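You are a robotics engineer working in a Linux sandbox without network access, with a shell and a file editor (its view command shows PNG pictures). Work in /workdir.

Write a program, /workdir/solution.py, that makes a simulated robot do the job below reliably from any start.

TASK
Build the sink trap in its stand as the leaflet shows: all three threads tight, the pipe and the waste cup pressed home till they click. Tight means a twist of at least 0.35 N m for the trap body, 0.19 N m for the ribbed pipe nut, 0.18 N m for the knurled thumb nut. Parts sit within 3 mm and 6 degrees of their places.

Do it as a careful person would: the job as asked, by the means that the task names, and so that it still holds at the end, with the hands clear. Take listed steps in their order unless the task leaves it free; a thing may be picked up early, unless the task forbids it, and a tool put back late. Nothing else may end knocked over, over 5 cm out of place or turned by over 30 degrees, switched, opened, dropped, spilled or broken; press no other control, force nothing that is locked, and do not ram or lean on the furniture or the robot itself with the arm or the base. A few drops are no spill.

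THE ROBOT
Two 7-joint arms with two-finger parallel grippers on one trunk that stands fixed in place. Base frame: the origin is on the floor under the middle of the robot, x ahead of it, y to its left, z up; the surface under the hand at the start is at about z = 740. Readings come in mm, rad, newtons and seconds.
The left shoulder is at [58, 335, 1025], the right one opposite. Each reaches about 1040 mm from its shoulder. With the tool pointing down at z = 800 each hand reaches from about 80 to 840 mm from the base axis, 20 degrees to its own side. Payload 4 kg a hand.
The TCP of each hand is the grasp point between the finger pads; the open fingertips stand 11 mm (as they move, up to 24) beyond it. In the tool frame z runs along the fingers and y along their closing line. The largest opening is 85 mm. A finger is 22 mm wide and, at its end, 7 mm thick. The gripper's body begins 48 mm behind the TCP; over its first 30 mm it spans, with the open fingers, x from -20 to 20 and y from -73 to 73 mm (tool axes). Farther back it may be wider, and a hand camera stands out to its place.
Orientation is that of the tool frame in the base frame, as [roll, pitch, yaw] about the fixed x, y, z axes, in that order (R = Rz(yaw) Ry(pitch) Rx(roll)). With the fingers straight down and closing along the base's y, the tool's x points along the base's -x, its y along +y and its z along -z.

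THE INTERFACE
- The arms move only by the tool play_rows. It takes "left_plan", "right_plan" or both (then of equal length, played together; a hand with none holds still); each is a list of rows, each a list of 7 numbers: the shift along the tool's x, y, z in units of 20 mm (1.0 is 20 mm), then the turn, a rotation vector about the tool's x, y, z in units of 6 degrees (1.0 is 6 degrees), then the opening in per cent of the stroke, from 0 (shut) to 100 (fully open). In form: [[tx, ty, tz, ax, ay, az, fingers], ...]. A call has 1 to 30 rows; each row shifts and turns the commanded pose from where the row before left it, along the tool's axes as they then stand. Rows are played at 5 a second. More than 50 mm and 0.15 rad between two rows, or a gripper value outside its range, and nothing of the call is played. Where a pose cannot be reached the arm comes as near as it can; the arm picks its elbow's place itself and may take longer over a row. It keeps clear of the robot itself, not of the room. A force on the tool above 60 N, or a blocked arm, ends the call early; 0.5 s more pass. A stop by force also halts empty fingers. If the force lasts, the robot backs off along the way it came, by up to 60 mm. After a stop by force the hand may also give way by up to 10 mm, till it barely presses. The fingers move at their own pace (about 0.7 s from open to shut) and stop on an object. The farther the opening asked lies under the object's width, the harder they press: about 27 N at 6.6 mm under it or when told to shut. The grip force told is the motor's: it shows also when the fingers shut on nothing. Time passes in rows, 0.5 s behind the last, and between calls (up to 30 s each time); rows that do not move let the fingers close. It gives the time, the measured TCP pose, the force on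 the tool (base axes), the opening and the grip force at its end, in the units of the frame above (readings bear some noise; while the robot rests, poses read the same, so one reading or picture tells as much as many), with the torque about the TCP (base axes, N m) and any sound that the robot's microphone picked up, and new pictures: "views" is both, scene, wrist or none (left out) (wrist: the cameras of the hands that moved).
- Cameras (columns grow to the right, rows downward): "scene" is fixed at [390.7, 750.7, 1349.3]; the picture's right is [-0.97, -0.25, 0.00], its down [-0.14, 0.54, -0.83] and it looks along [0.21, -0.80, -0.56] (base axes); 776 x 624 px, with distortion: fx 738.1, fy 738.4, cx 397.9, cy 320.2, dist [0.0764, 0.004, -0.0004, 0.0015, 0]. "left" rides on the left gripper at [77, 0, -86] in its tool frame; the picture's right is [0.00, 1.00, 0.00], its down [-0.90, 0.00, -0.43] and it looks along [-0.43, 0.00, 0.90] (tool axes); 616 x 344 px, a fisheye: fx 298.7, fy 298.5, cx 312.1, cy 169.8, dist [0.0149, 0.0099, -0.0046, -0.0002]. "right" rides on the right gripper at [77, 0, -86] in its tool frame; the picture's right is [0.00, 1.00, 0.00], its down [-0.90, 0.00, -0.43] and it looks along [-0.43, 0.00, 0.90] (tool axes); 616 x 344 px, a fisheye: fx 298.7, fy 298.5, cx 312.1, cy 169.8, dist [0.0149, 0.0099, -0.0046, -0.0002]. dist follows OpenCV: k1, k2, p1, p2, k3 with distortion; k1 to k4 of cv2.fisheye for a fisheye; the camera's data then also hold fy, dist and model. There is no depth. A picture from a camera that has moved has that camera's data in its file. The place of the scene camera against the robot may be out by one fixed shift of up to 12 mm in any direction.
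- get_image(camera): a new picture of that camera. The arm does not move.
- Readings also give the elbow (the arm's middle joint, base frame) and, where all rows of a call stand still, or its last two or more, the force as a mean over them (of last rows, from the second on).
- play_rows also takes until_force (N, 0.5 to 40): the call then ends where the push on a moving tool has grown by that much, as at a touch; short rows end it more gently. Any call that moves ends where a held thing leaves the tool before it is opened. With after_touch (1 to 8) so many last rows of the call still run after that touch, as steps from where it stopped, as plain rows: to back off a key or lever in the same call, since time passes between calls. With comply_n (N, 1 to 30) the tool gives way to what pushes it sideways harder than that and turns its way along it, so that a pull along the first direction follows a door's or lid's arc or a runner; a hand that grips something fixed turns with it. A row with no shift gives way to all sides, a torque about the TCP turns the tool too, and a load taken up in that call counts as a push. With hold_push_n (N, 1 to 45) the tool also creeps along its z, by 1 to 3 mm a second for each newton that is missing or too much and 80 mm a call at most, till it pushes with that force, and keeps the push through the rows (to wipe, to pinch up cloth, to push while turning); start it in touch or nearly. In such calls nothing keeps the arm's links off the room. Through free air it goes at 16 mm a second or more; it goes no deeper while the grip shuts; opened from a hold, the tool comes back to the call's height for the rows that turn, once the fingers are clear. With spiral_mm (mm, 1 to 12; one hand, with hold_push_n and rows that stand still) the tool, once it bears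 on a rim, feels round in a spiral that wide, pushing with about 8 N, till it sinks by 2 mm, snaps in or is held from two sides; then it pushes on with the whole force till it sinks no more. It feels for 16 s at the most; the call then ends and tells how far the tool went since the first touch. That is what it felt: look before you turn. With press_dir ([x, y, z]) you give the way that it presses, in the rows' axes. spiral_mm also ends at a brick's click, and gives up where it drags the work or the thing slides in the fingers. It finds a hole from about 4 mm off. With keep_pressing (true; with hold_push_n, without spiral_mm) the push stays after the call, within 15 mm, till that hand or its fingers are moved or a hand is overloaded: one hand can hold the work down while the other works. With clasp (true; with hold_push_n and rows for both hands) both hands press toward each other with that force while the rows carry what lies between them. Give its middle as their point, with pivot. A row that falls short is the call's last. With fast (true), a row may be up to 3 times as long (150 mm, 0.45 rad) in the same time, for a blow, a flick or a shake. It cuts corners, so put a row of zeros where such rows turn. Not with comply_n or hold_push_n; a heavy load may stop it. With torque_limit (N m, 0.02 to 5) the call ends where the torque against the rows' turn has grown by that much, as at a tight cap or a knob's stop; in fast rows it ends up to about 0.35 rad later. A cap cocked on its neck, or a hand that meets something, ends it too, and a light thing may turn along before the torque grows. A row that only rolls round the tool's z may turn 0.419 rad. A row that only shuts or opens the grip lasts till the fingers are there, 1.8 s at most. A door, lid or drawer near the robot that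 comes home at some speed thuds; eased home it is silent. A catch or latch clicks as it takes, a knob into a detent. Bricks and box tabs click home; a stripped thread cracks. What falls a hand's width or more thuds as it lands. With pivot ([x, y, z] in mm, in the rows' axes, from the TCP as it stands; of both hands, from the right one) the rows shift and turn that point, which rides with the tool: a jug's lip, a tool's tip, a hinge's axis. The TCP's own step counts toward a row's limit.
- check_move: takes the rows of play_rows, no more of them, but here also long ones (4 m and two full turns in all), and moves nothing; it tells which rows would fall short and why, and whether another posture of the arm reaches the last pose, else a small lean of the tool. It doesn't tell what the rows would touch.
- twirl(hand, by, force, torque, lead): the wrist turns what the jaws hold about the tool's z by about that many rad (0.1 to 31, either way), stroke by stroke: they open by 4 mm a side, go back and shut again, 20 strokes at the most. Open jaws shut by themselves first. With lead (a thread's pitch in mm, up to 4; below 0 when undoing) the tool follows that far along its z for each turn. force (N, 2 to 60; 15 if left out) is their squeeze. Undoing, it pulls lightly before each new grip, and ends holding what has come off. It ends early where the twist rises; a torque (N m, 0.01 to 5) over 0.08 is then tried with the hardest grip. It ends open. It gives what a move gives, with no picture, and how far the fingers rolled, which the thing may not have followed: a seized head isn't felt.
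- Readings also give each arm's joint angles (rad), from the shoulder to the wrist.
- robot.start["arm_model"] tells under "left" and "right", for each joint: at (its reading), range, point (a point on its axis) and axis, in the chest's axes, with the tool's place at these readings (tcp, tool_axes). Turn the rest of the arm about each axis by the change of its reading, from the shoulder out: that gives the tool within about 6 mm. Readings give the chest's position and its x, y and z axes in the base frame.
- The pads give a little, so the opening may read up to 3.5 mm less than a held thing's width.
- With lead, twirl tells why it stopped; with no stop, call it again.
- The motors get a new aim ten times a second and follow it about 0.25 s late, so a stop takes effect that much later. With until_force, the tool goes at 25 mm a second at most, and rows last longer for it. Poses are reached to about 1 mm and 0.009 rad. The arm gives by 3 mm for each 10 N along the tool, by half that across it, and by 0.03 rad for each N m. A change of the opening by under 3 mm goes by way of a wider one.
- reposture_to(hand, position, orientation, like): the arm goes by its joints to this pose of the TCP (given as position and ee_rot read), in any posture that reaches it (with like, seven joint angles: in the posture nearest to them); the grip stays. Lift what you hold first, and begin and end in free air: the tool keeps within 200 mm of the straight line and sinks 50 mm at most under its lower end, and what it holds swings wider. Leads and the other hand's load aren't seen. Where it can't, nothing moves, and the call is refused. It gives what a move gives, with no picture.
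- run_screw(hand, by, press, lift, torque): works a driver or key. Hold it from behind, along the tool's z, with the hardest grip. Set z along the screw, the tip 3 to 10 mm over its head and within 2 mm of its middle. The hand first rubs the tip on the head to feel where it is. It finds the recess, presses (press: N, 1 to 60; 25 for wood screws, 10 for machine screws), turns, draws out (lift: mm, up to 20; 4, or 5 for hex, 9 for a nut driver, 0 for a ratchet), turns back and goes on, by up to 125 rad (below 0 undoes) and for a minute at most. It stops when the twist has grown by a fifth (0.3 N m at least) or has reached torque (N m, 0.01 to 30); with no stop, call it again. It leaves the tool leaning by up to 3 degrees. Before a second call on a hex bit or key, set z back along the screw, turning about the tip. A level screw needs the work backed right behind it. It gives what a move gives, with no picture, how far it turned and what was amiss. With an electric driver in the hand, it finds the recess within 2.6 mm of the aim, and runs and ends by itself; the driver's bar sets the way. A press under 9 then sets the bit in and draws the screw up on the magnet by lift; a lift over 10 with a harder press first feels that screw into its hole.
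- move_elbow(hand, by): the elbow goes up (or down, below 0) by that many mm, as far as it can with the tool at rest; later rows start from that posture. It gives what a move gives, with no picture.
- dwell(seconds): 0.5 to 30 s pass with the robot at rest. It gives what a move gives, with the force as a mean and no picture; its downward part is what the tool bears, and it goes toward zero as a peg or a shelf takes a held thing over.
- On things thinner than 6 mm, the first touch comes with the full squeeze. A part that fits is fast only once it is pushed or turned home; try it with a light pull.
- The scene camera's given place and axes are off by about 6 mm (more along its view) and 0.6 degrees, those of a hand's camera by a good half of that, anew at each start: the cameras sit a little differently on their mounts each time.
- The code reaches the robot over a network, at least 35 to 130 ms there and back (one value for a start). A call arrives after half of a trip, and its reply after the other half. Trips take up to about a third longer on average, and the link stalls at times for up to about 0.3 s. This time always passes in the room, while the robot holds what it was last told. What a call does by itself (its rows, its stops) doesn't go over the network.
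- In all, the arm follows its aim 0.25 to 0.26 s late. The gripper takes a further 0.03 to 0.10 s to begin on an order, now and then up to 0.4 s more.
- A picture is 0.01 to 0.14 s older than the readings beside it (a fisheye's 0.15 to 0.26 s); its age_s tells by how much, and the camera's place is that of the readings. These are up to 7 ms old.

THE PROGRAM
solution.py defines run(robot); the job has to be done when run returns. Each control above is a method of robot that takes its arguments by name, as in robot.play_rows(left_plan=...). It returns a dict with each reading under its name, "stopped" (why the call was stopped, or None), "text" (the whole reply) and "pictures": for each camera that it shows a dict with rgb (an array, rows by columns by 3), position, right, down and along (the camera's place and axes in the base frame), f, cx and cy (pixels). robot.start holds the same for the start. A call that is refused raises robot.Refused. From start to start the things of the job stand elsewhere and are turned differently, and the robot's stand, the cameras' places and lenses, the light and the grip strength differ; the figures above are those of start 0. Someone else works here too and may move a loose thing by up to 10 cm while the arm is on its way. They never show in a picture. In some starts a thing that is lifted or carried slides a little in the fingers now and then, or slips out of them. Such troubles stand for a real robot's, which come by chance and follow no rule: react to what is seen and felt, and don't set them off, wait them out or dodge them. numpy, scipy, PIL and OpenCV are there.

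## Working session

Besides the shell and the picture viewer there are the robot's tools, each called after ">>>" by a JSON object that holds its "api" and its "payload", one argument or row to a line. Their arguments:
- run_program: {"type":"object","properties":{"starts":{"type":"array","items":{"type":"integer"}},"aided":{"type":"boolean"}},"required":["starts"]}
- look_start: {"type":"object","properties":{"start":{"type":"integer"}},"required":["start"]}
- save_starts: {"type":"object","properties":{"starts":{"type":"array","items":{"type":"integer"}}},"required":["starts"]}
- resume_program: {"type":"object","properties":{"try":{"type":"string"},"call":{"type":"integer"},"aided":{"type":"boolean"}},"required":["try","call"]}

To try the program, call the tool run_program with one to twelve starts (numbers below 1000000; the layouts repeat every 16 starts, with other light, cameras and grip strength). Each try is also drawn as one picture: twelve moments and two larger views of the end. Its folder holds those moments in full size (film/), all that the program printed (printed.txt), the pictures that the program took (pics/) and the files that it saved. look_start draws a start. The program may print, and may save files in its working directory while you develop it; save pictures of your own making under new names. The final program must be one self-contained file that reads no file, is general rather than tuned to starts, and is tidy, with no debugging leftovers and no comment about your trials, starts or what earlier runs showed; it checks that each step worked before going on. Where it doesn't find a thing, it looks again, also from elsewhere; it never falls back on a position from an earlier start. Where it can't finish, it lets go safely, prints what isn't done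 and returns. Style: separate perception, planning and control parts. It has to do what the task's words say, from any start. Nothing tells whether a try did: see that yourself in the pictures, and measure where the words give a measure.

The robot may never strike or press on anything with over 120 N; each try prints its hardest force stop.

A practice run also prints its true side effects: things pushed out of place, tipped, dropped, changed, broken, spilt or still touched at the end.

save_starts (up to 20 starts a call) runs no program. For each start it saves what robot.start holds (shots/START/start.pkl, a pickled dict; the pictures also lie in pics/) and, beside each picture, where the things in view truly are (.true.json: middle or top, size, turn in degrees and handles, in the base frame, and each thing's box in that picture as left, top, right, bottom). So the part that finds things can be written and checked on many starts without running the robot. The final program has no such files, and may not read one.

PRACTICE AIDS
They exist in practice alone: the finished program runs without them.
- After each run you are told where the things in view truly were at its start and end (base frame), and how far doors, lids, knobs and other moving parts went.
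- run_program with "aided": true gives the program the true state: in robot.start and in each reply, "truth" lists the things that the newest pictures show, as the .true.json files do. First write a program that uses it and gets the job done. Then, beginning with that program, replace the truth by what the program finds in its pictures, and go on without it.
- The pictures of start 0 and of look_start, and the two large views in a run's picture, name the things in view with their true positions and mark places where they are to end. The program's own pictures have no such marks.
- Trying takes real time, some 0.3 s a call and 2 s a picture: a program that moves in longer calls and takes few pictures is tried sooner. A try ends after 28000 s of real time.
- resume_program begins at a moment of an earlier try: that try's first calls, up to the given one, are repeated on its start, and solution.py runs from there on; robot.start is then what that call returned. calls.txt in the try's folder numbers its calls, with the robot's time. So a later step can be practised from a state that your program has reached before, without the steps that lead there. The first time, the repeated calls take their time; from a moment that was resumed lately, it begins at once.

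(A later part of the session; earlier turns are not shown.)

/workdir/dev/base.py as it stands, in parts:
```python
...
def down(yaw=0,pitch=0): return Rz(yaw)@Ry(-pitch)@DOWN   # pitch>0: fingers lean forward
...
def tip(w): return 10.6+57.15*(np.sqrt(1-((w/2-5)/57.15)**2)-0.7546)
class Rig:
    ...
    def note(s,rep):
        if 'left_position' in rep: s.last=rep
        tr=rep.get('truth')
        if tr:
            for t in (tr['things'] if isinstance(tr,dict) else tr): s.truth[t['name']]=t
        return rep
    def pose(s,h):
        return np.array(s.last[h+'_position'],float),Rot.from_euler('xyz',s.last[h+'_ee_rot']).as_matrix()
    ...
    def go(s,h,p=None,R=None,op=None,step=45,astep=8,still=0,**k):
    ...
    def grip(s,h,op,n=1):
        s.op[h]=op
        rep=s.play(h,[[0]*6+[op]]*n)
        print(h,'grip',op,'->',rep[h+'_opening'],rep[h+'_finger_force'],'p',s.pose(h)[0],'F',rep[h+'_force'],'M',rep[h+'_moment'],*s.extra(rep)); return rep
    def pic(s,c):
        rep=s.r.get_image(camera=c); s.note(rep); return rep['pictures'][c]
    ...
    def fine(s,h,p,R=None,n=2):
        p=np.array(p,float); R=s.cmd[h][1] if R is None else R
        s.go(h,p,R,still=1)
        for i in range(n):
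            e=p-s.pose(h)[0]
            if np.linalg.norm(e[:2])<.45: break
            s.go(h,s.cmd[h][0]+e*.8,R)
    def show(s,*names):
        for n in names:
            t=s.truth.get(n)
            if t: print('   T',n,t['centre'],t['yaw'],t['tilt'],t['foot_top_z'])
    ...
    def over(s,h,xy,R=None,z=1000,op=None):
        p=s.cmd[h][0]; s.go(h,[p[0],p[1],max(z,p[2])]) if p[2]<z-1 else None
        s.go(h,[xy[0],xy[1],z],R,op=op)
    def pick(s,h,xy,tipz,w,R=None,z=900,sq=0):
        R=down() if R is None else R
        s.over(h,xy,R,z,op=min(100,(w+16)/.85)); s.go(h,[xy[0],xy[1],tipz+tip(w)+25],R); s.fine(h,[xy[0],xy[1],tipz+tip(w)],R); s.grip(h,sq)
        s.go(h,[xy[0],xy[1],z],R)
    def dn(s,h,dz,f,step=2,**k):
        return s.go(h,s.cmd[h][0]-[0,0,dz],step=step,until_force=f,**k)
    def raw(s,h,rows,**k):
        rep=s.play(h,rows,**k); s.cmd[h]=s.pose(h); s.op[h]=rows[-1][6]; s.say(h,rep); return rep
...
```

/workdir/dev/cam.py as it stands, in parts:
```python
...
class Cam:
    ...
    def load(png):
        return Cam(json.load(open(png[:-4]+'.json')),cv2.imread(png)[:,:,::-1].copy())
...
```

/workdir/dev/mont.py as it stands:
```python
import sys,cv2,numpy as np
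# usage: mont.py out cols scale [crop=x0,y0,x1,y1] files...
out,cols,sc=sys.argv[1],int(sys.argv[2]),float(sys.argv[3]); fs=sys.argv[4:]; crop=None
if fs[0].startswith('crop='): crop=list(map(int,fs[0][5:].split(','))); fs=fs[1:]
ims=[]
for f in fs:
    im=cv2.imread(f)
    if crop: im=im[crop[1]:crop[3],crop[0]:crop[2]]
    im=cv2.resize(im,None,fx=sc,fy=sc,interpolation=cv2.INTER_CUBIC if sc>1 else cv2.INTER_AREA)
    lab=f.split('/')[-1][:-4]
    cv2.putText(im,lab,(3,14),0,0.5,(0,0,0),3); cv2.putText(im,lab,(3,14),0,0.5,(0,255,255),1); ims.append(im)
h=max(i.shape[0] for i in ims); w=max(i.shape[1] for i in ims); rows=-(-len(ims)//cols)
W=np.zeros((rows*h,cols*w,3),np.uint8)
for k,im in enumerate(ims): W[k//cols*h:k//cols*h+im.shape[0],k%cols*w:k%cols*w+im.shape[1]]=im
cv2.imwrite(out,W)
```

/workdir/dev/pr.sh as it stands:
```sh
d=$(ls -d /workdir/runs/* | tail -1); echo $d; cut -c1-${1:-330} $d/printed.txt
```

```bash
cd /workdir; sh dev/pr.sh 200 | head -30; tail -1 runs/026_start11/calls.txt;  python3 dev/mont.py w/m.png 3 1.6 crop=150,40,470,344 $(ls runs/026_start11/pics/*.png | tail -6)
```

```text
/workdir/runs/026_start11
right grip 0 -> 56.9 40.2 p [ 606.2 -355.6  793.7] F [-0.7, 0.0, -0.2] M [-0.05, 0.0, 0.0]
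   T waste cup [607.0, -354.0, 984.0] -157.0 0 [960.0, 1008.0]
   T waste cup [526.0, 19.0, 973.0] -157.0 0 [949.0, 997.0]
r at [526.2  18.7 994. ] err [ 1.36  1.22 -0.35] rot [0.02 0.29 0.02] F [0.6, -0.7, 1.3] M [-0.04, 0.02, 0.02] op 56.9 40.2 t 508.4
   T waste cup [526.0, 19.0, 972.0] -157.0 0 [948.0, 996.0]
r at [527.5  18.8 992.2] err [ 2.66  1.32 -0.15] rot [0.02 0.29 0.02] F [0.2, 1.0, 0.0] M [0.0, -0.01, -0.01] op 56.9 40.5 t 509.3
   T waste cup [527.0, 19.0, 970.0] -157.0 0 [945.0, 994.0]
r at [527.5  17.7 990. ] err [ 2.66  0.22 -0.35] rot [0.02 0.29 0.02] F [-0.1, 0.0, -0.6] M [-0.01, 0.0, -0.01] op 56.9 41.0 t 510.3
   T waste cup [527.0, 18.0, 967.0] -157.0 0 [943.0, 992.0]
r at [527.4  18.9 987.6] err [ 2.56  1.42 -0.75] rot [0.02 0.29 0.02] F [0.0, 0.0, -0.8] M [-0.01, -0.01, -0.02] op 56.9 40.3 t 511.2
   T waste cup [527.0, 19.0, 965.0] -157.0 0 [941.0, 989.0]
r at [527.2  18.9 985.8] err [ 2.36  1.42 -0.55] rot [0.02 0.29 0.02] F [-0.1, 0.1, 0.7] M [0.01, 0.0, 0.0] op 56.9 40.5 t 512.2
   T waste cup [527.0, 19.0, 963.0] -157.0 0 [939.0, 988.0]
r at [527.1  18.3 984. ] err [ 2.26  0.82 -0.35] rot [0.02 0.29 0.02] F [-0.2, 0.3, 0.1] M [0.03, 0.02, -0.02] op 56.9 40.4 t 513.1
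   T waste cup [527.0, 18.0, 961.0] -157.0 0 [937.0, 985.0]
r at [526.9  18.2 981.4] err [ 2.06  0.72 -0.95] rot [0.02 0.29 0.02] F [-0.4, -0.1, -0.9] M [-0.01, 0.02, -0.03] op 56.9 40.7 t 514.1
   T waste cup [527.0, 18.0, 959.0] -157.0 0 [935.0, 983.0]
r at [527.   18.1 979.8] err [ 2.16  0.62 -0.55] rot [0.02 0.29 0.02] F [-0.2, 0.4, -0.2] M [0.0, 0.01, -0.03] op 56.9 40.8 t 515.0
   T waste cup [527.0, 18.0, 957.0] -157.0 0 [933.0, 981.0]
r at [526.9  18.3 977.5] err [ 2.06  0.82 -0.85] rot [0.02 0.29 0.02] F [0.2, -0.1, -1.0] M [0.0, 0.0, -0.03] op 56.9 40.4 t 516.0
   T waste cup [527.0, 18.0, 955.0] -157.0 0 [931.0, 979.0]
r at [526.9  18.1 976.4] err [2.06 0.62 0.05] rot [0.02 0.29 0.02] F [-0.1, -0.1, 0.0] M [-0.01, 0.01, 0.03] op 56.9 40.9 t 516.9
   T waste cup [527.0, 18.0, 954.0] -157.0 0 [930.0, 978.0]
r at [527.4  18.5 975.1] err [2.56 1.02 0.75] rot [ 0.03  0.4  -0.03] F [-0.9, 0.8, 2.4] M [-0.01, 0.02, 0.03] op 56.9 40.9 t 517.9
   T waste cup [527.0, 19.0, 953.0] -157.0 0 [928.0, 977.0]
r at [527.1  18.6 974.1] err [2.26 1.12 1.75] rot [ 0.03  0.4  -0.03] F [-1.4, -0.1, 3.6] M [-0.05, 0.13, 0.01] op 56.9 40.5 t 518.8 heard: snap
   T waste cup [527.0, 18.0, 951.0] -157.0 0 [927.0, 976.0]
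r at [527.   18.7 974.1] err [2.16 1.22 3.75] rot [-0.09  0.29 -0.03] F [-1.3, -0.1, 7.0] M [-0.08, 0.09, 0.02] op 56.9 40.7 t 519.8
   T waste cup [527.0, 19.0, 951.0] -157.0 0 [927.0, 976.0]
357 534.4 s get_image
```

View /workdir/w/m.png

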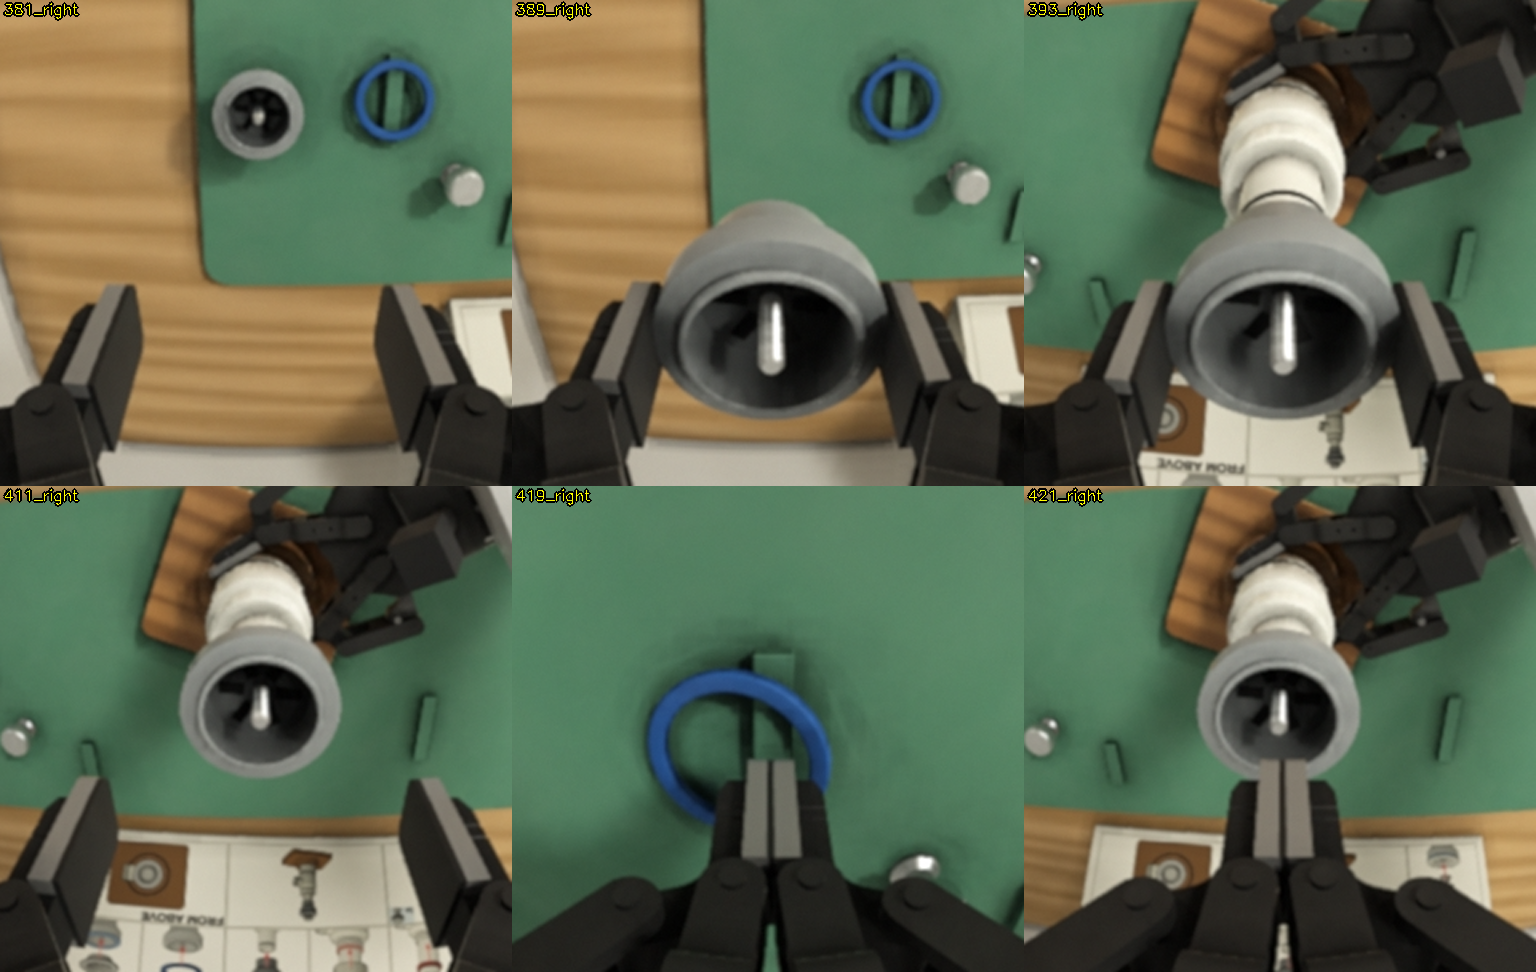

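```bash
cd /workdir
tail -14 runs/026_start11/calls.txt; cat > dev/e25.py <<'E'
def run(robot):
    g=Rig(robot)
    g.op['left']=0
    h='right'; S=np.array([526.4,18.3])
    n='sink gasket'; b=np.array([600,-260.])
    g.go(h,[b[0],b[1],1040]); g.go(h,[b[0],b[1],800],op=68/.85); g.fine(h,[b[0],b[1],752+tip(58)])
    g.grip(h,40/.85); g.show(n); g.go(h,[b[0],b[1],753+tip(40)],still=2); g.show(n)
    g.grip(h,0); g.go(h,[b[0],b[1],1040]); g.show(n); g.pic(h); print(g.pose(h)[0])
    g.go(h,[S[0],S[1],1040]); g.fine(h,[S[0],S[1],985+tip(26)]); g.pic(h); g.show(n,'waste cup')
    g.dn(h,25,2,step=1); g.show(n); z=g.pose(h)[0][2]; print('touch, tips',z-tip(26)); g.go(h,[S[0],S[1],z+1]); g.pic(h)
    g.grip(h,56/.85); g.show(n); g.note(robot.dwell(seconds=1.5)); g.show(n); g.pic(h)
    g.grip(h,68/.85); g.show(n); g.go(h,[S[0],S[1],1040]); g.pic(h); g.show(n)
    n='steel waste flange'
    g.over(h,[461,-322],z=1040); g.pick(h,[461,-322],752,59,z=1040); g.show(n); g.pic(h)
    g.go(h,[S[0],S[1],1040]); g.fine(h,[S[0],S[1],980+5+tip(59)]); g.show(n); g.pic(h)
    g.dn(h,30,3,step=1); g.show(n,'sink gasket'); g.pic(h)
    g.grip(h,70/.85); g.show(n,'sink gasket'); g.go(h,[S[0],S[1],1050]); g.pic(h); g.show(n,'sink gasket')
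E
cat dev/base.py dev/e25.py > solution.py
```

```text
344 520.7 s play_rows
345 522.1 s play_rows
346 523.2 s play_rows
347 523.2 s get_image
348 525.2 s play_rows
349 526.9 s play_rows
350 527.9 s play_rows
351 528.6 s play_rows
352 529.4 s play_rows
353 530.9 s play_rows
354 531.8 s play_rows
355 531.9 s get_image
356 534.3 s play_rows
357 534.4 s get_image
```

>>> {"api": "resume_program", "payload": {
  "try": "026_start11",
  "call": 347,
  "aided": true
}}

```text
start 11: the program ran to its end; ended at 571 s after 41 calls; force stops 0; side effects: trap bowl is still touched; picture: runs/027_start11/film.png
truly, at the start (base frame, mm): trap stand middle [526.0, 17.0, 769.0], turned -110.0 degrees; trap bowl middle [570.0, 227.0, 778.0], turned -16.0 degrees; bowl seal middle [655.0, 170.0, 756.0], turned -90.0 degrees; pipe seal middle [695.0, -140.0, 757.0], turned -90.0 degrees; sink gasket middle [600.0, -260.0, 756.0], turned -90.0 degrees; steel waste flange middle [461.0, -322.0, 754.0], turned -160.0 degrees; trap body middle [623.0, 380.0, 781.0], turned -116.0 degrees; inlet pipe middle [705.0, 92.0, 786.0], turned -176.0 degrees; ribbed pipe nut middle [763.0, -271.0, 756.0], turned -30.0 degrees; waste cup middle [606.0, -356.0, 771.0], turned -157.0 degrees; knurled thumb nut middle [659.0, -203.0, 762.0], turned 100.0 degrees; green drying board middle [605.0, 10.0, 747.0], turned -90.0 degrees
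truly, at the end (base frame, mm): trap stand middle [526.0, 18.0, 769.0], turned -110.0 degrees; trap bowl middle [526.0, 18.0, 798.0], turned 19.0 degrees; bowl seal middle [526.0, 18.0, 819.0], turned -94.0 degrees; sink gasket middle [522.0, 19.0, 971.0], turned -97.0 degrees; steel waste flange middle [525.0, 18.0, 969.0], turned -162.0 degrees; trap body middle [535.0, 15.0, 855.0], turned -18.0 degrees; inlet pipe middle [526.0, 18.0, 904.0], turned -177.0 degrees; ribbed pipe nut middle [526.0, 18.0, 890.0], turned -39.0 degrees; waste cup middle [526.0, 18.0, 951.0], turned -156.0 degrees; knurled thumb nut middle [659.0, -203.0, 762.0], turned 100.0 degrees; green drying board middle [605.0, 10.0, 747.0], turned -90.0 degrees; sink trap leaflet middle [884.0, 26.0, 873.0], turned -92.0 degrees
right grip 47.05882352941177 -> 40.4 1.7 p [ 599.8 -260.   772.3] F [-0.6, -0.4, 0.9] M [0.0, 0.03, 0.03]
   T sink gasket [600.0, -260.0, 756.0] -90.0 0 [754.0, 759.0]
   T sink gasket [601.0, -261.0, 757.0] -90.0 0 [755.0, 759.0]
right grip 0 -> 26.8 40.8 p [ 601.1 -260.2  774.8] F [-0.3, -0.8, 2.4] M [-0.01, 0.0, 0.0]
   T sink gasket [598.0, -258.0, 1019.0] -90.0 0 [1017.0, 1022.0]
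[ 598.5 -258.3 1037.8]
   T sink gasket [526.0, 18.0, 990.0] -90.0 0 [988.0, 993.0]
   T waste cup [526.0, 19.0, 952.0] -157.0 0 [927.0, 976.0]
r at [526.3  17.5 994.1] err [1.02 0.32 8.58] rot [ 0.06 -0.    0.06] F [0.1, -0.8, 1.1] M [-0.04, 0.07, -0.04] op 26.8 41.1 t 543.6 stopped in row 18 (right hand): FORCE
   T sink gasket [526.0, 18.0, 976.0] -90.0 0 [973.0, 978.0]
touch, tips 970.0380901881165
right grip 65.88235294117648 -> 56.8 0.0 p [526.3  18.8 995.2] F [0.1, 0.4, 0.8] M [-0.02, -0.02, 0.03]
   T sink gasket [523.0, 19.0, 972.0] -97.0 4 [967.0, 976.0]
   T sink gasket [523.0, 19.0, 972.0] -97.0 4 [967.0, 976.0]
right grip 80.0 -> 68.2 0.0 p [526.3  18.8 995.2] F [0.1, -0.2, -1.0] M [-0.01, 0.0, 0.0]
   T sink gasket [523.0, 19.0, 972.0] -97.0 4 [967.0, 976.0]
   T sink gasket [523.0, 19.0, 972.0] -97.0 4 [967.0, 976.0]
right grip 0 -> 58.7 40.4 p [ 461.2 -321.7  771.3] F [-0.9, 0.0, -1.0] M [0.0, 0.0, 0.01]
   T steel waste flange [460.0, -320.0, 1022.0] -160.0 0 [1015.0, 1030.0]
   T steel waste flange [527.0, 17.0, 987.0] -160.0 0 [979.0, 995.0]
r at [527.5  16.5 999. ] err [ 0.62  0.44 25.04] rot [-0.21 -0.23 -0.03] F [0.0, 0.1, 0.1] M [-0.01, 0.03, 0.01] op 58.7 40.9 t 568.7 stopped in row 10 (right hand): FORCE
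   T steel waste flange [527.0, 16.0, 982.0] -160.0 1 [974.0, 990.0]
   T sink gasket [522.0, 19.0, 973.0] -97.0 0 [970.0, 975.0]
right grip 82.3529411764706 -> 70.5 0.1 p [527.5  16.5 998.9] F [0.6, 0.0, 0.5] M [0.01, 0.0, 0.03]
   T steel waste flange [525.0, 18.0, 969.0] -162.0 4 [959.0, 980.0]
   T sink gasket [522.0, 19.0, 971.0] -97.0 4 [967.0, 976.0]
   T steel waste flange [525.0, 18.0, 969.0] -162.0 4 [959.0, 980.0]
   T sink gasket [522.0, 19.0, 971.0] -97.0 4 [967.0, 976.0]
```

```bash
cd /workdir; sh dev/pr.sh 200 | head -12; tail -1 runs/027_start11/calls.txt;  python3 dev/mont.py w/m.png 4 1.5 crop=180,80,440,344 $(ls runs/027_start11/pics/*.png | tail -9)
```

```text
/workdir/runs/027_start11
right grip 47.05882352941177 -> 40.4 1.7 p [ 599.8 -260.   772.3] F [-0.6, -0.4, 0.9] M [0.0, 0.03, 0.03]
   T sink gasket [600.0, -260.0, 756.0] -90.0 0 [754.0, 759.0]
   T sink gasket [601.0, -261.0, 757.0] -90.0 0 [755.0, 759.0]
right grip 0 -> 26.8 40.8 p [ 601.1 -260.2  774.8] F [-0.3, -0.8, 2.4] M [-0.01, 0.0, 0.0]
   T sink gasket [598.0, -258.0, 1019.0] -90.0 0 [1017.0, 1022.0]
[ 598.5 -258.3 1037.8]
   T sink gasket [526.0, 18.0, 990.0] -90.0 0 [988.0, 993.0]
   T waste cup [526.0, 19.0, 952.0] -157.0 0 [927.0, 976.0]
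r at [526.3  17.5 994.1] err [1.02 0.32 8.58] rot [ 0.06 -0.    0.06] F [0.1, -0.8, 1.1] M [-0.04, 0.07, -0.04] op 26.8 41.1 t 543.6 stopped in row 18 (right hand): FORCE
   T sink gasket [526.0, 18.0, 976.0] -90.0 0 [973.0, 978.0]
touch, tips 970.0380901881165
388 570.6 s get_image
```

View /workdir/w/m.png

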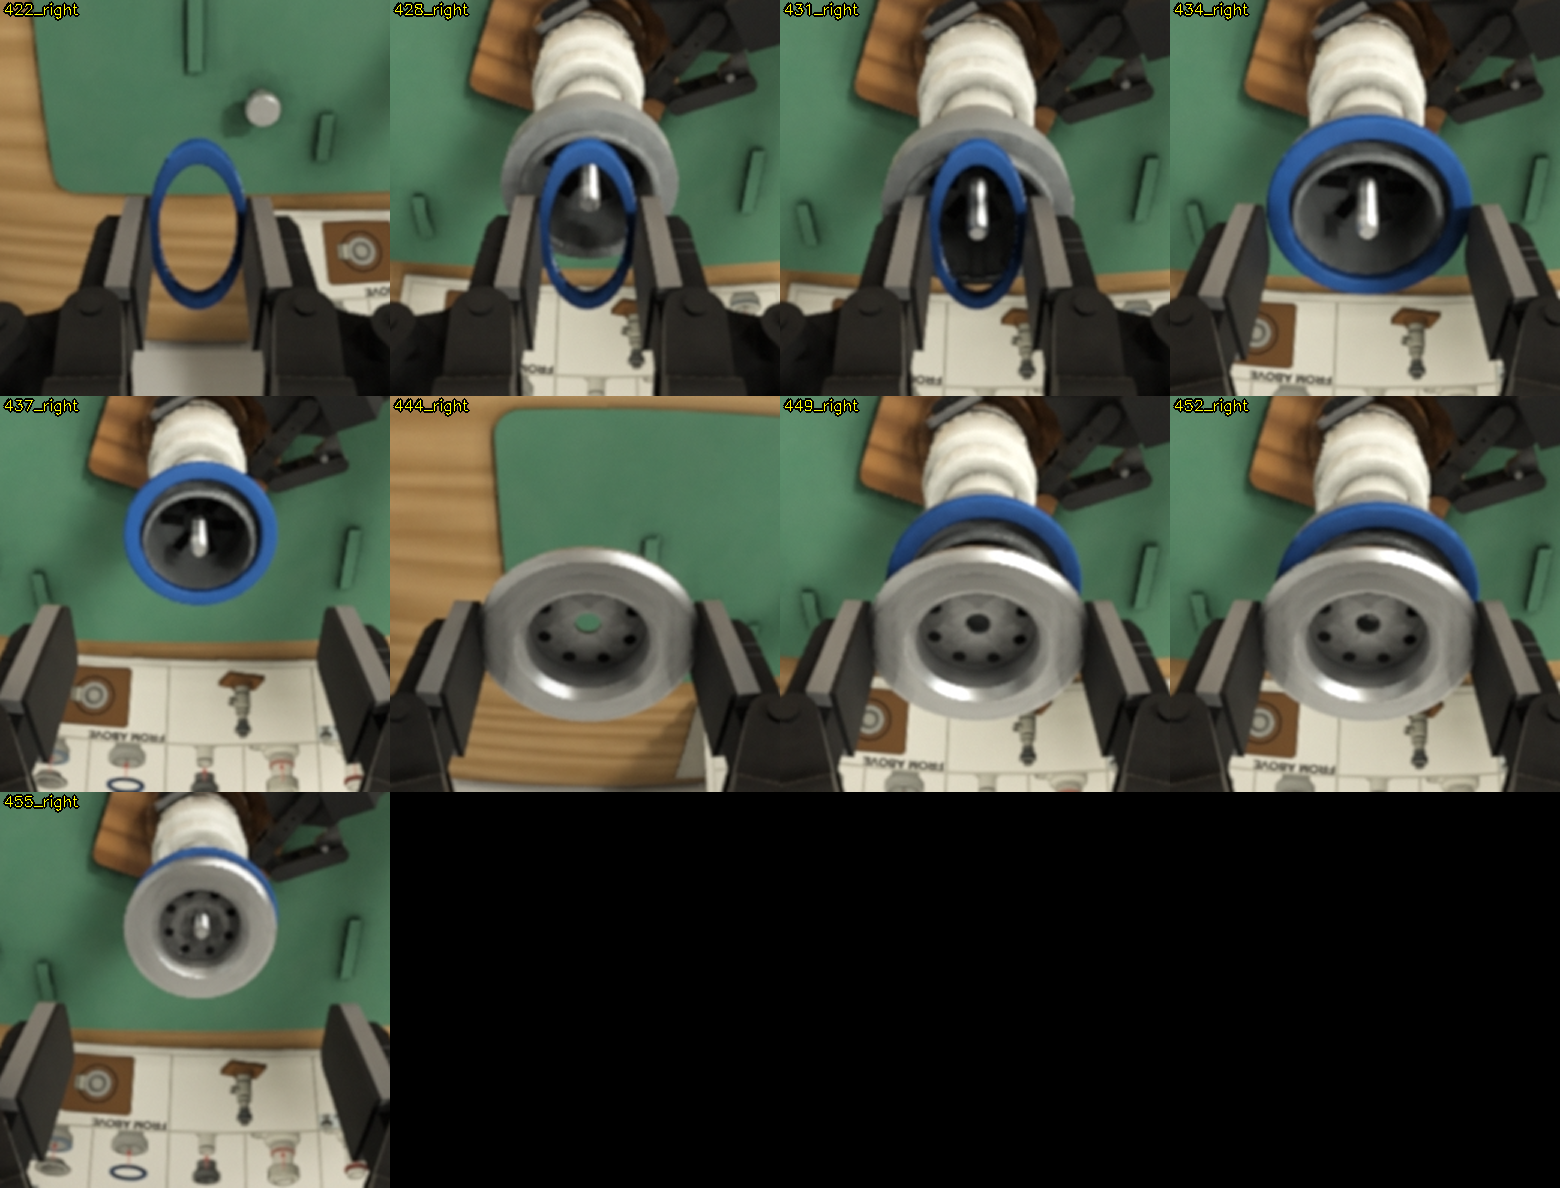

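```bash
cd /workdir; tail -24 runs/027_start11/calls.txt | head -10; cat > dev/e26.py <<'E'
def exact(g,h,p):
    p=np.array(p,float)
    g.go(h,g.cmd[h][0]+p-g.pose(h)[0],still=1)
    for i in range(3):
        e=p-g.pose(h)[0]
        if np.linalg.norm(e[:2])<.45: break
        g.go(h,g.cmd[h][0]+e*.7)
def run(robot):
    g=Rig(robot)
    g.op['left']=0
    h='right'; S=np.array([526.3,18.4])
    n='sink gasket'
    for y in (-90,0):
        g.go(h,[S[0],S[1],1010],down(y),op=72/.85); exact(g,h,[S[0],S[1],963+tip(58)]); g.show(n)
        g.grip(h,56.5/.85); g.show(n,'waste cup'); g.grip(h,72/.85); g.show(n)
    g.go(h,[S[0],S[1],1040]); g.pic(h); g.show(n)
    n='steel waste flange'
    g.over(h,[461,-322],z=1040); g.pick(h,[461,-322],756,59,z=1040); g.show(n)
    g.go(h,[S[0],S[1],1040]); exact(g,h,[S[0],S[1],980+9+tip(59)]); g.show(n)
    g.dn(h,30,3,step=1); g.show(n,'sink gasket'); g.pic(h)
    g.grip(h,70/.85); g.show(n,'sink gasket'); g.go(h,[S[0],S[1],1050]); g.pic(h); g.show(n,'sink gasket')
    n='knurled thumb nut'
    g.over(h,[659,-203],z=1000); g.pick(h,[659,-203],747+17,28,z=1000); g.show(n); g.pic(h)
    g.go(h,[560,-100,1040]); g.go(h,[S[0],S[1],1040]); exact(g,h,[S[0],S[1],980+17+tip(28)]); g.show(n); g.pic(h)
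    g.dn(h,30,3,step=1); g.show(n,'steel waste flange'); g.pic(h)
    g.raw(h,[[0]*7]*5,hold_push_n=3); g.show(n)
    for i in range(6):
        g.raw(h,[[0,0,0,0,0,2.5,0]]*3,hold_push_n=3); g.show(n,'waste cup','steel waste flange')
E
cat dev/base.py dev/e26.py > solution.py
```

```text
365 544.4 s get_image
366 545.5 s play_rows
367 547.6 s dwell
368 547.6 s get_image
369 548.5 s play_rows
370 549.3 s play_rows
371 549.3 s get_image
372 552.2 s play_rows
373 553.8 s play_rows
374 555.7 s play_rows
```

>>> {"api": "resume_program", "payload": {
  "try": "027_start11",
  "call": 371,
  "aided": true
}}

```text
start 11: the program ran to its end; ended at 620 s after 54 calls; force stops 0; side effects: trap bowl is still touched; trap knob is still touched; picture: runs/028_start11/film.png
truly, at the start (base frame, mm): trap stand middle [526.0, 17.0, 769.0], turned -110.0 degrees; trap bowl middle [570.0, 227.0, 778.0], turned -16.0 degrees; bowl seal middle [655.0, 170.0, 756.0], turned -90.0 degrees; pipe seal middle [695.0, -140.0, 757.0], turned -90.0 degrees; sink gasket middle [600.0, -260.0, 756.0], turned -90.0 degrees; steel waste flange middle [461.0, -322.0, 754.0], turned -160.0 degrees; trap body middle [623.0, 380.0, 781.0], turned -116.0 degrees; inlet pipe middle [705.0, 92.0, 786.0], turned -176.0 degrees; ribbed pipe nut middle [763.0, -271.0, 756.0], turned -30.0 degrees; waste cup middle [606.0, -356.0, 771.0], turned -157.0 degrees; knurled thumb nut middle [659.0, -203.0, 762.0], turned 100.0 degrees; green drying board middle [605.0, 10.0, 747.0], turned -90.0 degrees
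truly, at the end (base frame, mm): trap stand middle [526.0, 18.0, 769.0], turned -110.0 degrees; trap bowl middle [526.0, 18.0, 798.0], turned 19.0 degrees; bowl seal middle [526.0, 18.0, 819.0], turned -94.0 degrees; sink gasket middle [526.0, 18.0, 970.0], turned -112.0 degrees; steel waste flange middle [527.0, 18.0, 967.0], turned -171.0 degrees; trap body middle [536.0, 15.0, 855.0], turned -18.0 degrees; inlet pipe middle [526.0, 18.0, 904.0], turned 171.0 degrees; ribbed pipe nut middle [526.0, 18.0, 890.0], turned -39.0 degrees; waste cup middle [526.0, 18.0, 951.0], turned -168.0 degrees; knurled thumb nut middle [526.0, 18.0, 984.0], turned -169.0 degrees; green drying board middle [605.0, 10.0, 747.0], turned -90.0 degrees; sink trap leaflet middle [884.0, 26.0, 873.0], turned -92.0 degrees
0 [979.0, 1010.0]
r at [ 525.9   18.  1010.2] err [ 0.41  0.91 19.6 ] rot [ 0.03  0.29 -0.03] F [-1.0, 0.2, -0.3] M [-0.01, 0.05, -0.01] op 27.6 41.0 t 608.1 heard: pop stopped in row 12 (right hand): FORCE
   T knurled thumb nut [526.0, 18.0, 984.0] 101.0 0 [969.0, 1000.0]
   T steel waste flange [527.0, 18.0, 967.0] -160.0 0 [960.0, 975.0]
r at [ 525.8   18.1 1010.1] ypr [-0.03  0.29 -0.09] F [0.0, 0.1, 2.4] M [-0.01, 0.03, 0.0] op 27.6 41.0 j7 2.257 t 609.7
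   T knurled thumb nut [526.0, 18.0, 984.0] 101.0 0 [969.0, 1000.0]
r at [ 525.7   18.3 1010. ] ypr [-44.84   0.11   0.06] F [0.1, 0.0, 1.1] M [0.02, 0.02, 0.01] op 27.6 40.4 j7 1.538 t 611.4 heard: snap
   T knurled thumb nut [526.0, 18.0, 984.0] 56.0 0 [969.0, 1000.0]
   T waste cup [526.0, 18.0, 951.0] -158.0 0 [927.0, 975.0]
   T steel waste flange [527.0, 18.0, 967.0] -161.0 0 [960.0, 975.0]
r at [ 525.9   18.3 1009.8] ypr [-89.99   0.02  -0.  ] F [0.8, 1.3, 2.3] M [0.05, 0.02, 0.0] op 27.6 40.6 j7 0.815 t 613.2
   T knurled thumb nut [526.0, 18.0, 984.0] 10.0 0 [968.0, 1000.0]
   T waste cup [526.0, 18.0, 951.0] -158.0 0 [927.0, 975.0]
   T steel waste flange [526.0, 18.0, 967.0] -161.0 0 [960.0, 975.0]
r at [ 526.2   18.  1009.7] ypr [-134.79    0.02    0.1 ] F [0.8, 1.4, 2.6] M [0.08, 0.07, 0.05] op 27.6 41.2 j7 0.099 t 614.9
   T knurled thumb nut [526.0, 18.0, 984.0] -34.0 0 [968.0, 999.0]
   T waste cup [526.0, 18.0, 951.0] -158.0 0 [927.0, 975.0]
   T steel waste flange [526.0, 17.0, 967.0] -161.0 0 [960.0, 975.0]
r at [ 525.9   17.9 1009.5] ypr [-180.     -0.11    0.09] F [1.2, 1.1, 2.9] M [0.02, -0.03, 0.03] op 27.6 41.0 j7 -0.625 t 616.6
   T knurled thumb nut [526.0, 18.0, 984.0] -79.0 0 [968.0, 999.0]
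   T waste cup [526.0, 18.0, 951.0] -158.0 0 [927.0, 975.0]
   T steel waste flange [526.0, 18.0, 967.0] -161.0 0 [960.0, 975.0]
r at [ 525.6   17.7 1009.4] ypr [135.02  -0.15  -0.02] F [0.7, -0.4, 3.7] M [-0.08, -0.05, -0.02] op 27.6 40.8 j7 -1.346 t 618.4 heard: pop
   T knurled thumb nut [525.0, 18.0, 984.0] -124.0 0 [968.0, 999.0]
   T waste cup [525.0, 18.0, 951.0] -165.0 0 [927.0, 976.0]
   T steel waste flange [526.0, 18.0, 967.0] -168.0 0 [960.0, 975.0]
r at [ 525.8   17.6 1009.2] ypr [90.1  -0.15  0.06] F [0.8, 0.3, 1.7] M [0.02, 0.02, 0.05] op 27.6 41.1 j7 -2.065 t 620.1 heard: snap
   T knurled thumb nut [526.0, 18.0, 984.0] -169.0 0 [968.0, 999.0]
   T waste cup [526.0, 18.0, 951.0] -168.0 0 [927.0, 975.0]
   T steel waste flange [527.0, 18.0, 967.0] -171.0 0 [960.0, 975.0]
```

```bash
cd /workdir; sh dev/pr.sh 200 | head -50; tail -1 runs/028_start11/calls.txt
```

```text
/workdir/runs/028_start11
   T sink gasket [523.0, 19.0, 972.0] -97.0 4 [967.0, 976.0]
right grip 66.47058823529412 -> 56.9 1.8 p [526.4  18.8 981.7] F [-0.4, 0.3, -0.1] M [0.01, 0.01, 0.02]
   T sink gasket [526.0, 19.0, 970.0] -100.0 0 [967.0, 972.0]
   T waste cup [526.0, 19.0, 952.0] -156.0 0 [927.0, 976.0]
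right grip 84.70588235294117 -> 71.9 0.0 p [526.7  17.9 981.6] F [0.0, 0.3, 0.8] M [0.01, 0.0, -0.01]
   T sink gasket [526.0, 19.0, 970.0] -100.0 0 [967.0, 972.0]
   T sink gasket [526.0, 19.0, 970.0] -100.0 0 [967.0, 972.0]
right grip 66.47058823529412 -> 57.3 0.2 p [526.3  19.2 982.8] F [0.0, 0.0, -0.9] M [-0.04, 0.02, -0.01]
   T sink gasket [526.0, 19.0, 970.0] -100.0 0 [967.0, 972.0]
   T waste cup [526.0, 19.0, 952.0] -156.0 0 [927.0, 976.0]
right grip 84.70588235294117 -> 72.3 0.0 p [526.3  19.2 982.8] F [0.1, 0.7, -0.4] M [-0.01, 0.0, 0.03]
   T sink gasket [526.0, 19.0, 970.0] -100.0 0 [967.0, 972.0]
   T sink gasket [526.0, 19.0, 970.0] -100.0 0 [967.0, 972.0]
right grip 0 -> 58.8 40.2 p [ 460.5 -321.6  776.2] F [1.1, 0.1, 2.0] M [0.04, -0.01, -0.01]
   T steel waste flange [463.0, -320.0, 1017.0] -160.0 1 [1009.0, 1025.0]
   T steel waste flange [527.0, 18.0, 987.0] -160.0 1 [979.0, 995.0]
r at [526.6  18.5 989. ] err [ 0.3   1.53 10.43] rot [-0.03 -0.23 -0.02] F [-0.8, -0.7, 0.8] M [0.07, 0.01, 0.01] op 58.8 40.6 t 586.6 stopped in row 22 (right hand): FORCE
   T steel waste flange [527.0, 18.0, 968.0] -160.0 1 [960.0, 976.0]
   T sink gasket [527.0, 18.0, 970.0] -100.0 0 [967.0, 972.0]
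right grip 82.3529411764706 -> 70.7 0.2 p [526.8  17.5 989.1] F [0.9, 0.3, 0.0] M [-0.03, 0.01, 0.03]
   T steel waste flange [527.0, 18.0, 967.0] -160.0 0 [960.0, 975.0]
   T sink gasket [526.0, 18.0, 970.0] -100.0 0 [967.0, 972.0]
   T steel waste flange [527.0, 19.0, 967.0] -160.0 0 [960.0, 975.0]
   T sink gasket [526.0, 19.0, 970.0] -100.0 0 [967.0, 972.0]
right grip 0 -> 27.6 41.1 p [ 658.8 -203.1  788.2] F [-0.1, 0.4, -0.6] M [-0.01, 0.01, -0.02]
   T knurled thumb nut [659.0, -201.0, 974.0] 101.0 0 [959.0, 990.0]
   T knurled thumb nut [527.0, 18.0, 994.0] 101.0 0 [979.0, 1010.0]
r at [ 525.9   18.  1010.2] err [ 0.41  0.91 19.6 ] rot [ 0.03  0.29 -0.03] F [-1.0, 0.2, -0.3] M [-0.01, 0.05, -0.01] op 27.6 41.0 t 608.1 heard: pop stopped in row 12 (right hand): FORCE
   T knurled thumb nut [526.0, 18.0, 984.0] 101.0 0 [969.0, 1000.0]
   T steel waste flange [527.0, 18.0, 967.0] -160.0 0 [960.0, 975.0]
r at [ 525.8   18.1 1010.1] ypr [-0.03  0.29 -0.09] F [0.0, 0.1, 2.4] M [-0.01, 0.03, 0.0] op 27.6 41.0 j7 2.257 t 609.7
   T knurled thumb nut [526.0, 18.0, 984.0] 101.0 0 [969.0, 1000.0]
r at [ 525.7   18.3 1010. ] ypr [-44.84   0.11   0.06] F [0.1, 0.0, 1.1] M [0.02, 0.02, 0.01] op 27.6 40.4 j7 1.538 t 611.4 heard: snap
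   T knurled thumb nut [526.0, 18.0, 984.0] 56.0 0 [969.0, 1000.0]
   T waste cup [526.0, 18.0, 951.0] -158.0 0 [927.0, 975.0]
   T steel waste flange [527.0, 18.0, 967.0] -161.0 0 [960.0, 975.0]
r at [ 525.9   18.3 1009.8] ypr [-89.99   0.02  -0.  ] F [0.8, 1.3, 2.3] M [0.05, 0.02, 0.0] op 27.6 40.6 j7 0.815 t 613.2
   T knurled thumb nut [526.0, 18.0, 984.0] 10.0 0 [968.0, 1000.0]
   T waste cup [526.0, 18.0, 951.0] -158.0 0 [927.0, 975.0]
   T steel waste flange [526.0, 18.0, 967.0] -161.0 0 [960.0, 975.0]
r at [ 526.2   18.  1009.7] ypr [-134.79    0.02    0.1 ] F [0.8, 1.4, 2.6] M [0.08, 0.07, 0.05] op 27.6 41.2 j7 0.099 t 614.9
   T knurled thumb nut [526.0, 18.0, 984.0] -34.0 0 [968.0, 999.0]
   T waste cup [526.0, 18.0, 951.0] -158.0 0 [927.0, 975.0]
   T steel waste flange [526.0, 17.0, 967.0] -161.0 0 [960.0, 975.0]
r at [ 525.9   17.9 1009.5] ypr [-180.     -0.11    0.09] F [1.2, 1.1, 2.9] M [0.02, -0.03, 0.03] op 27.6 41.0 j7 -0.625 t 616.6
   T knurled thumb nut [526.0, 18.0, 984.0] -79.0 0 [968.0, 999.0]
   T waste cup [526.0, 18.0, 951.0] -158.0 0 [927.0, 975.0]
   T steel waste flange [526.0, 18.0, 967.0] -161.0 0 [960.0, 975.0]
r at [ 525.6   17.7 1009.4] ypr [135.02  -0.15  -0.02] F [0.7, -0.4, 3.7] M [-0.08, -0.05, -0.02] op 27.6 40.8 j7 -1.346 t 618.4 heard: pop
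425 620.1 s play_rows
```

```bash
cd /workdir
python3 - <<'E'
import json,numpy as np
for s in range(16):
    T={}
    for c in('scene','left','right'):
        try: d=json.load(open(f'shots/{s}/pics/000_{c}.true.json'))
        except: continue
        for t in (d['things'] if isinstance(d,dict) else d): T[t['name']]=t
    S=T['trap stand']; x,y,_=S['centre']; B=T['green drying board']['centre']
    o=[]
    for sy in(335,-335):
        d=np.hypot(x-58,y-sy); o.append((round(d),round(1025+np.sqrt(max(0,733**2-d*d))-309.5) if d<733 else None))
    print(s,(x,y),S['yaw'],S['tilt'],S['foot_top_z'],'board',B[:2],'L',o[0],'R',o[1])
E
python3 - <<'E'
import pickle
s=pickle.load(open('/workdir/shots/11/start.pkl','rb'))
print(s['arm_model'])
print({k:v for k,v in s.items() if k not in('pictures','arm_model','text')})
print({k:v for k,v in s['pictures']['left'].items() if k!='rgb'})
E
```

```text
0 (565.0, -65.0) -33.0 0 [747.0, 791.0] board [655.0, -40.0] L (646, 1062) R (574, 1171)
{'left': {'at': [-0.307, 0.51417, -0.93113, 1.40848, 0.4105, 1.42105, 2.52026], 'range': [[-3.05433, 3.05433], [-2.19911, 2.19911], [-3.05433, 3.05433], [0.03491, 2.53073], [-3.05433, 3.05433], [-2.04204, 2.04204], [-3.05433, 3.05433]], 'point': [[60.0, 330.0, -128.4], [58.4, 335.1, 0.0], [155.1, 372.5, 183.2], [250.6, 398.8, 368.9], [415.1, 273.8, 340.3], [500.2, 212.7, 324.5], [500.1, 212.5, 157.1]], 'axis': [[0.0, 0.0, -1.0], [-0.3022, 0.9532, 0.0], [0.4689, 0.1487, 0.8707], [0.4855, 0.7801, -0.3946], [0.804, -0.5757, -0.149], [0.5822, 0.8131, 0.0], [0.0002, -0.0002, -1.0]], 'slides': [False, False, False, False, False, False, False], 'tcp': [500.1, 212.5, 15.0], 'tool_axes': [[-1.0, 0.0, -0.0002], [0.0, 1.0, -0.0002], [0.0002, -0.0002, -1.0]]}, 'right': {'at': [-0.21031, 0.56147, -0.85661, 1.44007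, 0.42673, 1.33273, 2.47156], 'range': [[-3.05433, 3.05433], [-2.19911, 2.19911], [-3.05433, 3.05433], [0.03491, 2.53073], [-3.05433, 3.05433], [-2.04204, 2.04204], [-3.05433, 3.05433]], 'point': [[60.0, -330.0, -128.4], [58.9, -335.3, 0.0], [167.1, -364.9, 178.1], [273.5, -383.3, 358.7], [429.2, -252.6, 312.3], [509.8, -188.6, 287.3], [509.7, -188.4, 119.9]], 'axis': [[0.0, 0.0, 1.0], [0.2088, 0.978, 0.0], [-0.5206, 0.1111, -0.8465], [-0.4888, 0.7741, 0.4023], [-0.7619, -0.6034, 0.2353], [-0.6209, 0.7839, -0.0001], [-0.0004, -0.0002, 1.0]], 'slides': [False, False, False, False, False, False, False], 'tcp': [509.8, -188.3, -22.2], 'tool_axes': [[-1.0, 0.0002, -0.0004], [0.0002, 1.0, 0.0002], [0.0004, 0.0002, -1.0]]}}
{'stopped': None, 'time': 0.0, 'left_position': [500.1, 212.7, 1039.8], 'left_ee_rot': [3.141, 0.0, 3.142], 'left_force': [1.1, -0.2, -0.4], 'left_moment': [0.0, 0.03, 0.02], 'left_opening': 85.1, 'left_finger_force': 0.1, 'left_joint angles': [-0.307, 0.515, -0.932, 1.408, 0.41, 1.421, 2.52], 'left_elbow': [249.5, 401.0, 1392.6], 'right_position': [509.8, -188.3, 1002.8], 'right_ee_rot': [-3.142, 0.0, 3.142], 'right_force': [-0.4, 0.1, 0.3], 'right_moment': [-0.03, -0.04, 0.0], 'right_opening': 84.9, 'right_finger_force': 0.1, 'right_joint angles': [-0.209, 0.562, -0.857, 1.44, 0.428, 1.333, 2.471], 'right_elbow': [272.7, -383.9, 1383.0], 'chest position': [-0.1, 0.2, 1024.9], 'chest axes': [[1.0, 0.0, 0.0], [0.0, 1.0, 0.0], [0.0, 0.0, 1.0]]}
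{'position': array([ 424.4,  212.3, 1126.7]), 'right': array([ 0.e+00,  1.e+00, -5.e-04]), 'down': array([9.023e-01, 2.000e-04, 4.312e-01]), 'along': array([ 4.312e-01, -5.000e-04, -9.023e-01]), 'f': 298.7, 'cx': 312.1, 'cy': 169.8, 'fy': 298.5, 'dist': array([ 0.0149,  0.0099, -0.0046, -0.0002]), 'model': 'fisheye', 'age_s': 0.19}Traceback (most recent call last):
  File "<stdin>", line 8, in <module>
KeyError: 'green drying board'
```

```bash
cd /workdir; cat > w/lay.py <<'E'
import json,numpy as np
def layout(s):
    T={}
    for c in('scene','left','right'):
        try: d=json.load(open(f'/workdir/shots/{s}/pics/000_{c}.true.json'))
        except: continue
        for t in (d['things'] if isinstance(d,dict) else d): T[t['name']]=t
    return T
if __name__=='__main__':
  for s in range(16):
    T=layout(s)
    S=T['trap stand']; x,y,_=S['centre']; B=T['pipe seal']['centre'] if 'pipe seal' in T else [0,0]
    o=[]
    for sy in(335,-335):
        d=np.hypot(x-58,y-sy); o.append((round(d),round(1025+np.sqrt(max(0,733**2-d*d))-309.5) if d<733 else None))
    print(s,(x,y),S['yaw'],S['tilt'],S['foot_top_z'],'board',(B[0]-90,B[1]+150),'L',o[0],'R',o[1])
E
python3 w/lay.py
python3 - <<'E'
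import sys; sys.path.insert(0,'/workdir/w')
from lay import *
import cv2
W=np.full((4*330,4*400,3),255,np.uint8)
col={'trap stand':(40,90,150),'trap bowl':(200,120,0),'bowl seal':(0,0,0),'pipe seal':(0,0,255),'sink gasket':(255,0,0),'steel waste flange':(120,120,120),'trap body':(200,0,200),'inlet pipe':(0,160,160),'ribbed pipe nut':(0,140,255),'waste cup':(80,80,80),'knurled thumb nut':(0,150,0)}
ab={'trap stand':'S','trap bowl':'bowl','bowl seal':'k','pipe seal':'r','sink gasket':'b','steel waste flange':'fl','trap body':'body','inlet pipe':'pipe','ribbed pipe nut':'nut','waste cup':'cup','knurled thumb nut':'th'}
k=.39
for s in range(16):
    T=layout(s); ox,oy=s%4*400,s//4*330
    P=lambda x,y:(int(ox+200-y*k),int(oy+10+(1000-x)*k))
    B=T['pipe seal']['centre'] if 'pipe seal' in T else np.array(T['sink gasket']['centre'])+[95,120,0]; bx,by=B[0]-90,B[1]+150
    cv2.rectangle(W,P(bx-155,by-410),P(bx+155,by+410),(150,220,150),1); cv2.line(W,P(bx+185,-210),P(bx+185,210),(0,0,0),2)
    cv2.putText(W,str(s),(ox+3,oy+16),0,.6,(0,0,0),2)
    for sy in(335,-335): cv2.ellipse(W,P(58,sy),(int(730*k),)*2,0,-90+(0 if sy>0 else -55),-90+(55 if sy>0 else 0),(200,200,200),1)
    for n,t in T.items():
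        if n not in col: continue
        x,y,_=t['centre']
        if n=='trap stand':
            a=np.radians(t['yaw']); c,sn=np.cos(a),np.sin(a)
            cv2.polylines(W,[np.array([P(x+c*u-sn*v,y+sn*u+c*v) for u,v in((75,65),(-75,65),(-75,-65),(75,-65))])],True,col[n],1)
        else: cv2.circle(W,P(x,y),int(t['size'][1]/2*k),col[n],2 if t['tilt']>2 else 1)
        cv2.putText(W,ab[n]+(str(t['tilt']) if t['tilt']>2 else ''),(P(x,y)[0]-10,P(x,y)[1]+22),0,.38,col[n],1)
cv2.imwrite('/workdir/w/lay.png',W)
E
```

```text
0 (565.0, -65.0) -33.0 0 [747.0, 791.0] board (655.0, -40.0) L (646, 1062) R (574, 1171)
1 (605.0, 41.0) 24.0 0 [747.0, 791.0] board (655.0, 60.0) L (621, 1105) R (664, 1026)
2 (459.0, -188.0) 70.0 3 [739.0, 792.0] board (655.0, 10.0) L (659, 1036) R (427, 1311)
3 (729.0, -98.0) 64.0 0 [747.0, 791.0] board (655.0, -90.0) L (799, None) R (712, 891)
4 (559.0, -164.0) 84.0 0 [747.0, 791.0] board (603.0, -33.0) L (707, 909) R (529, 1222)
5 (655.0, -40.0) -90.0 0 [747.0, 791.0] board (655.0, -40.0) L (705, 916) R (666, 1022)
6 (742.0, 282.0) -49.0 0 [747.0, 791.0] board (655.0, -40.0) L (686, 974) R (921, None)
7 (640.0, -32.0) 178.0 0 [747.0, 791.0] board (655.0, -40.0) L (688, 968) R (656, 1042)
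8 (608.0, 34.0) -95.0 0 [747.0, 791.0] board (655.0, 10.0) L (627, 1095) R (662, 1030)
9 (451.0, -63.0) 178.0 3 [740.0, 792.0] board (655.0, -40.0) L (559, 1189) R (478, 1271)
10 (653.0, 26.0) 91.0 0 [747.0, 791.0] board (655.0, 60.0) L (670, 1012) R (696, 946)
11 (526.0, 17.0) -110.0 0 [747.0, 791.0] board (605.0, 10.0) L (566, 1181) R (586, 1156)
12 (623.0, -88.0) 171.0 0 [747.0, 791.0] board (655.0, -40.0) L (706, 913) R (617, 1112)
13 (527.0, 66.0) 1.0 0 [747.0, 791.0] board (605.0, 10.0) L (541, 1210) R (617, 1111)
14 (637.0, -10.0) -70.0 0 [747.0, 791.0] board (605.0, 10.0) L (674, 1004) R (664, 1026)
15 (605.0, -40.0) -90.0 0 [747.0, 791.0] board (605.0, -40.0) L (663, 1028) R (621, 1104)
```

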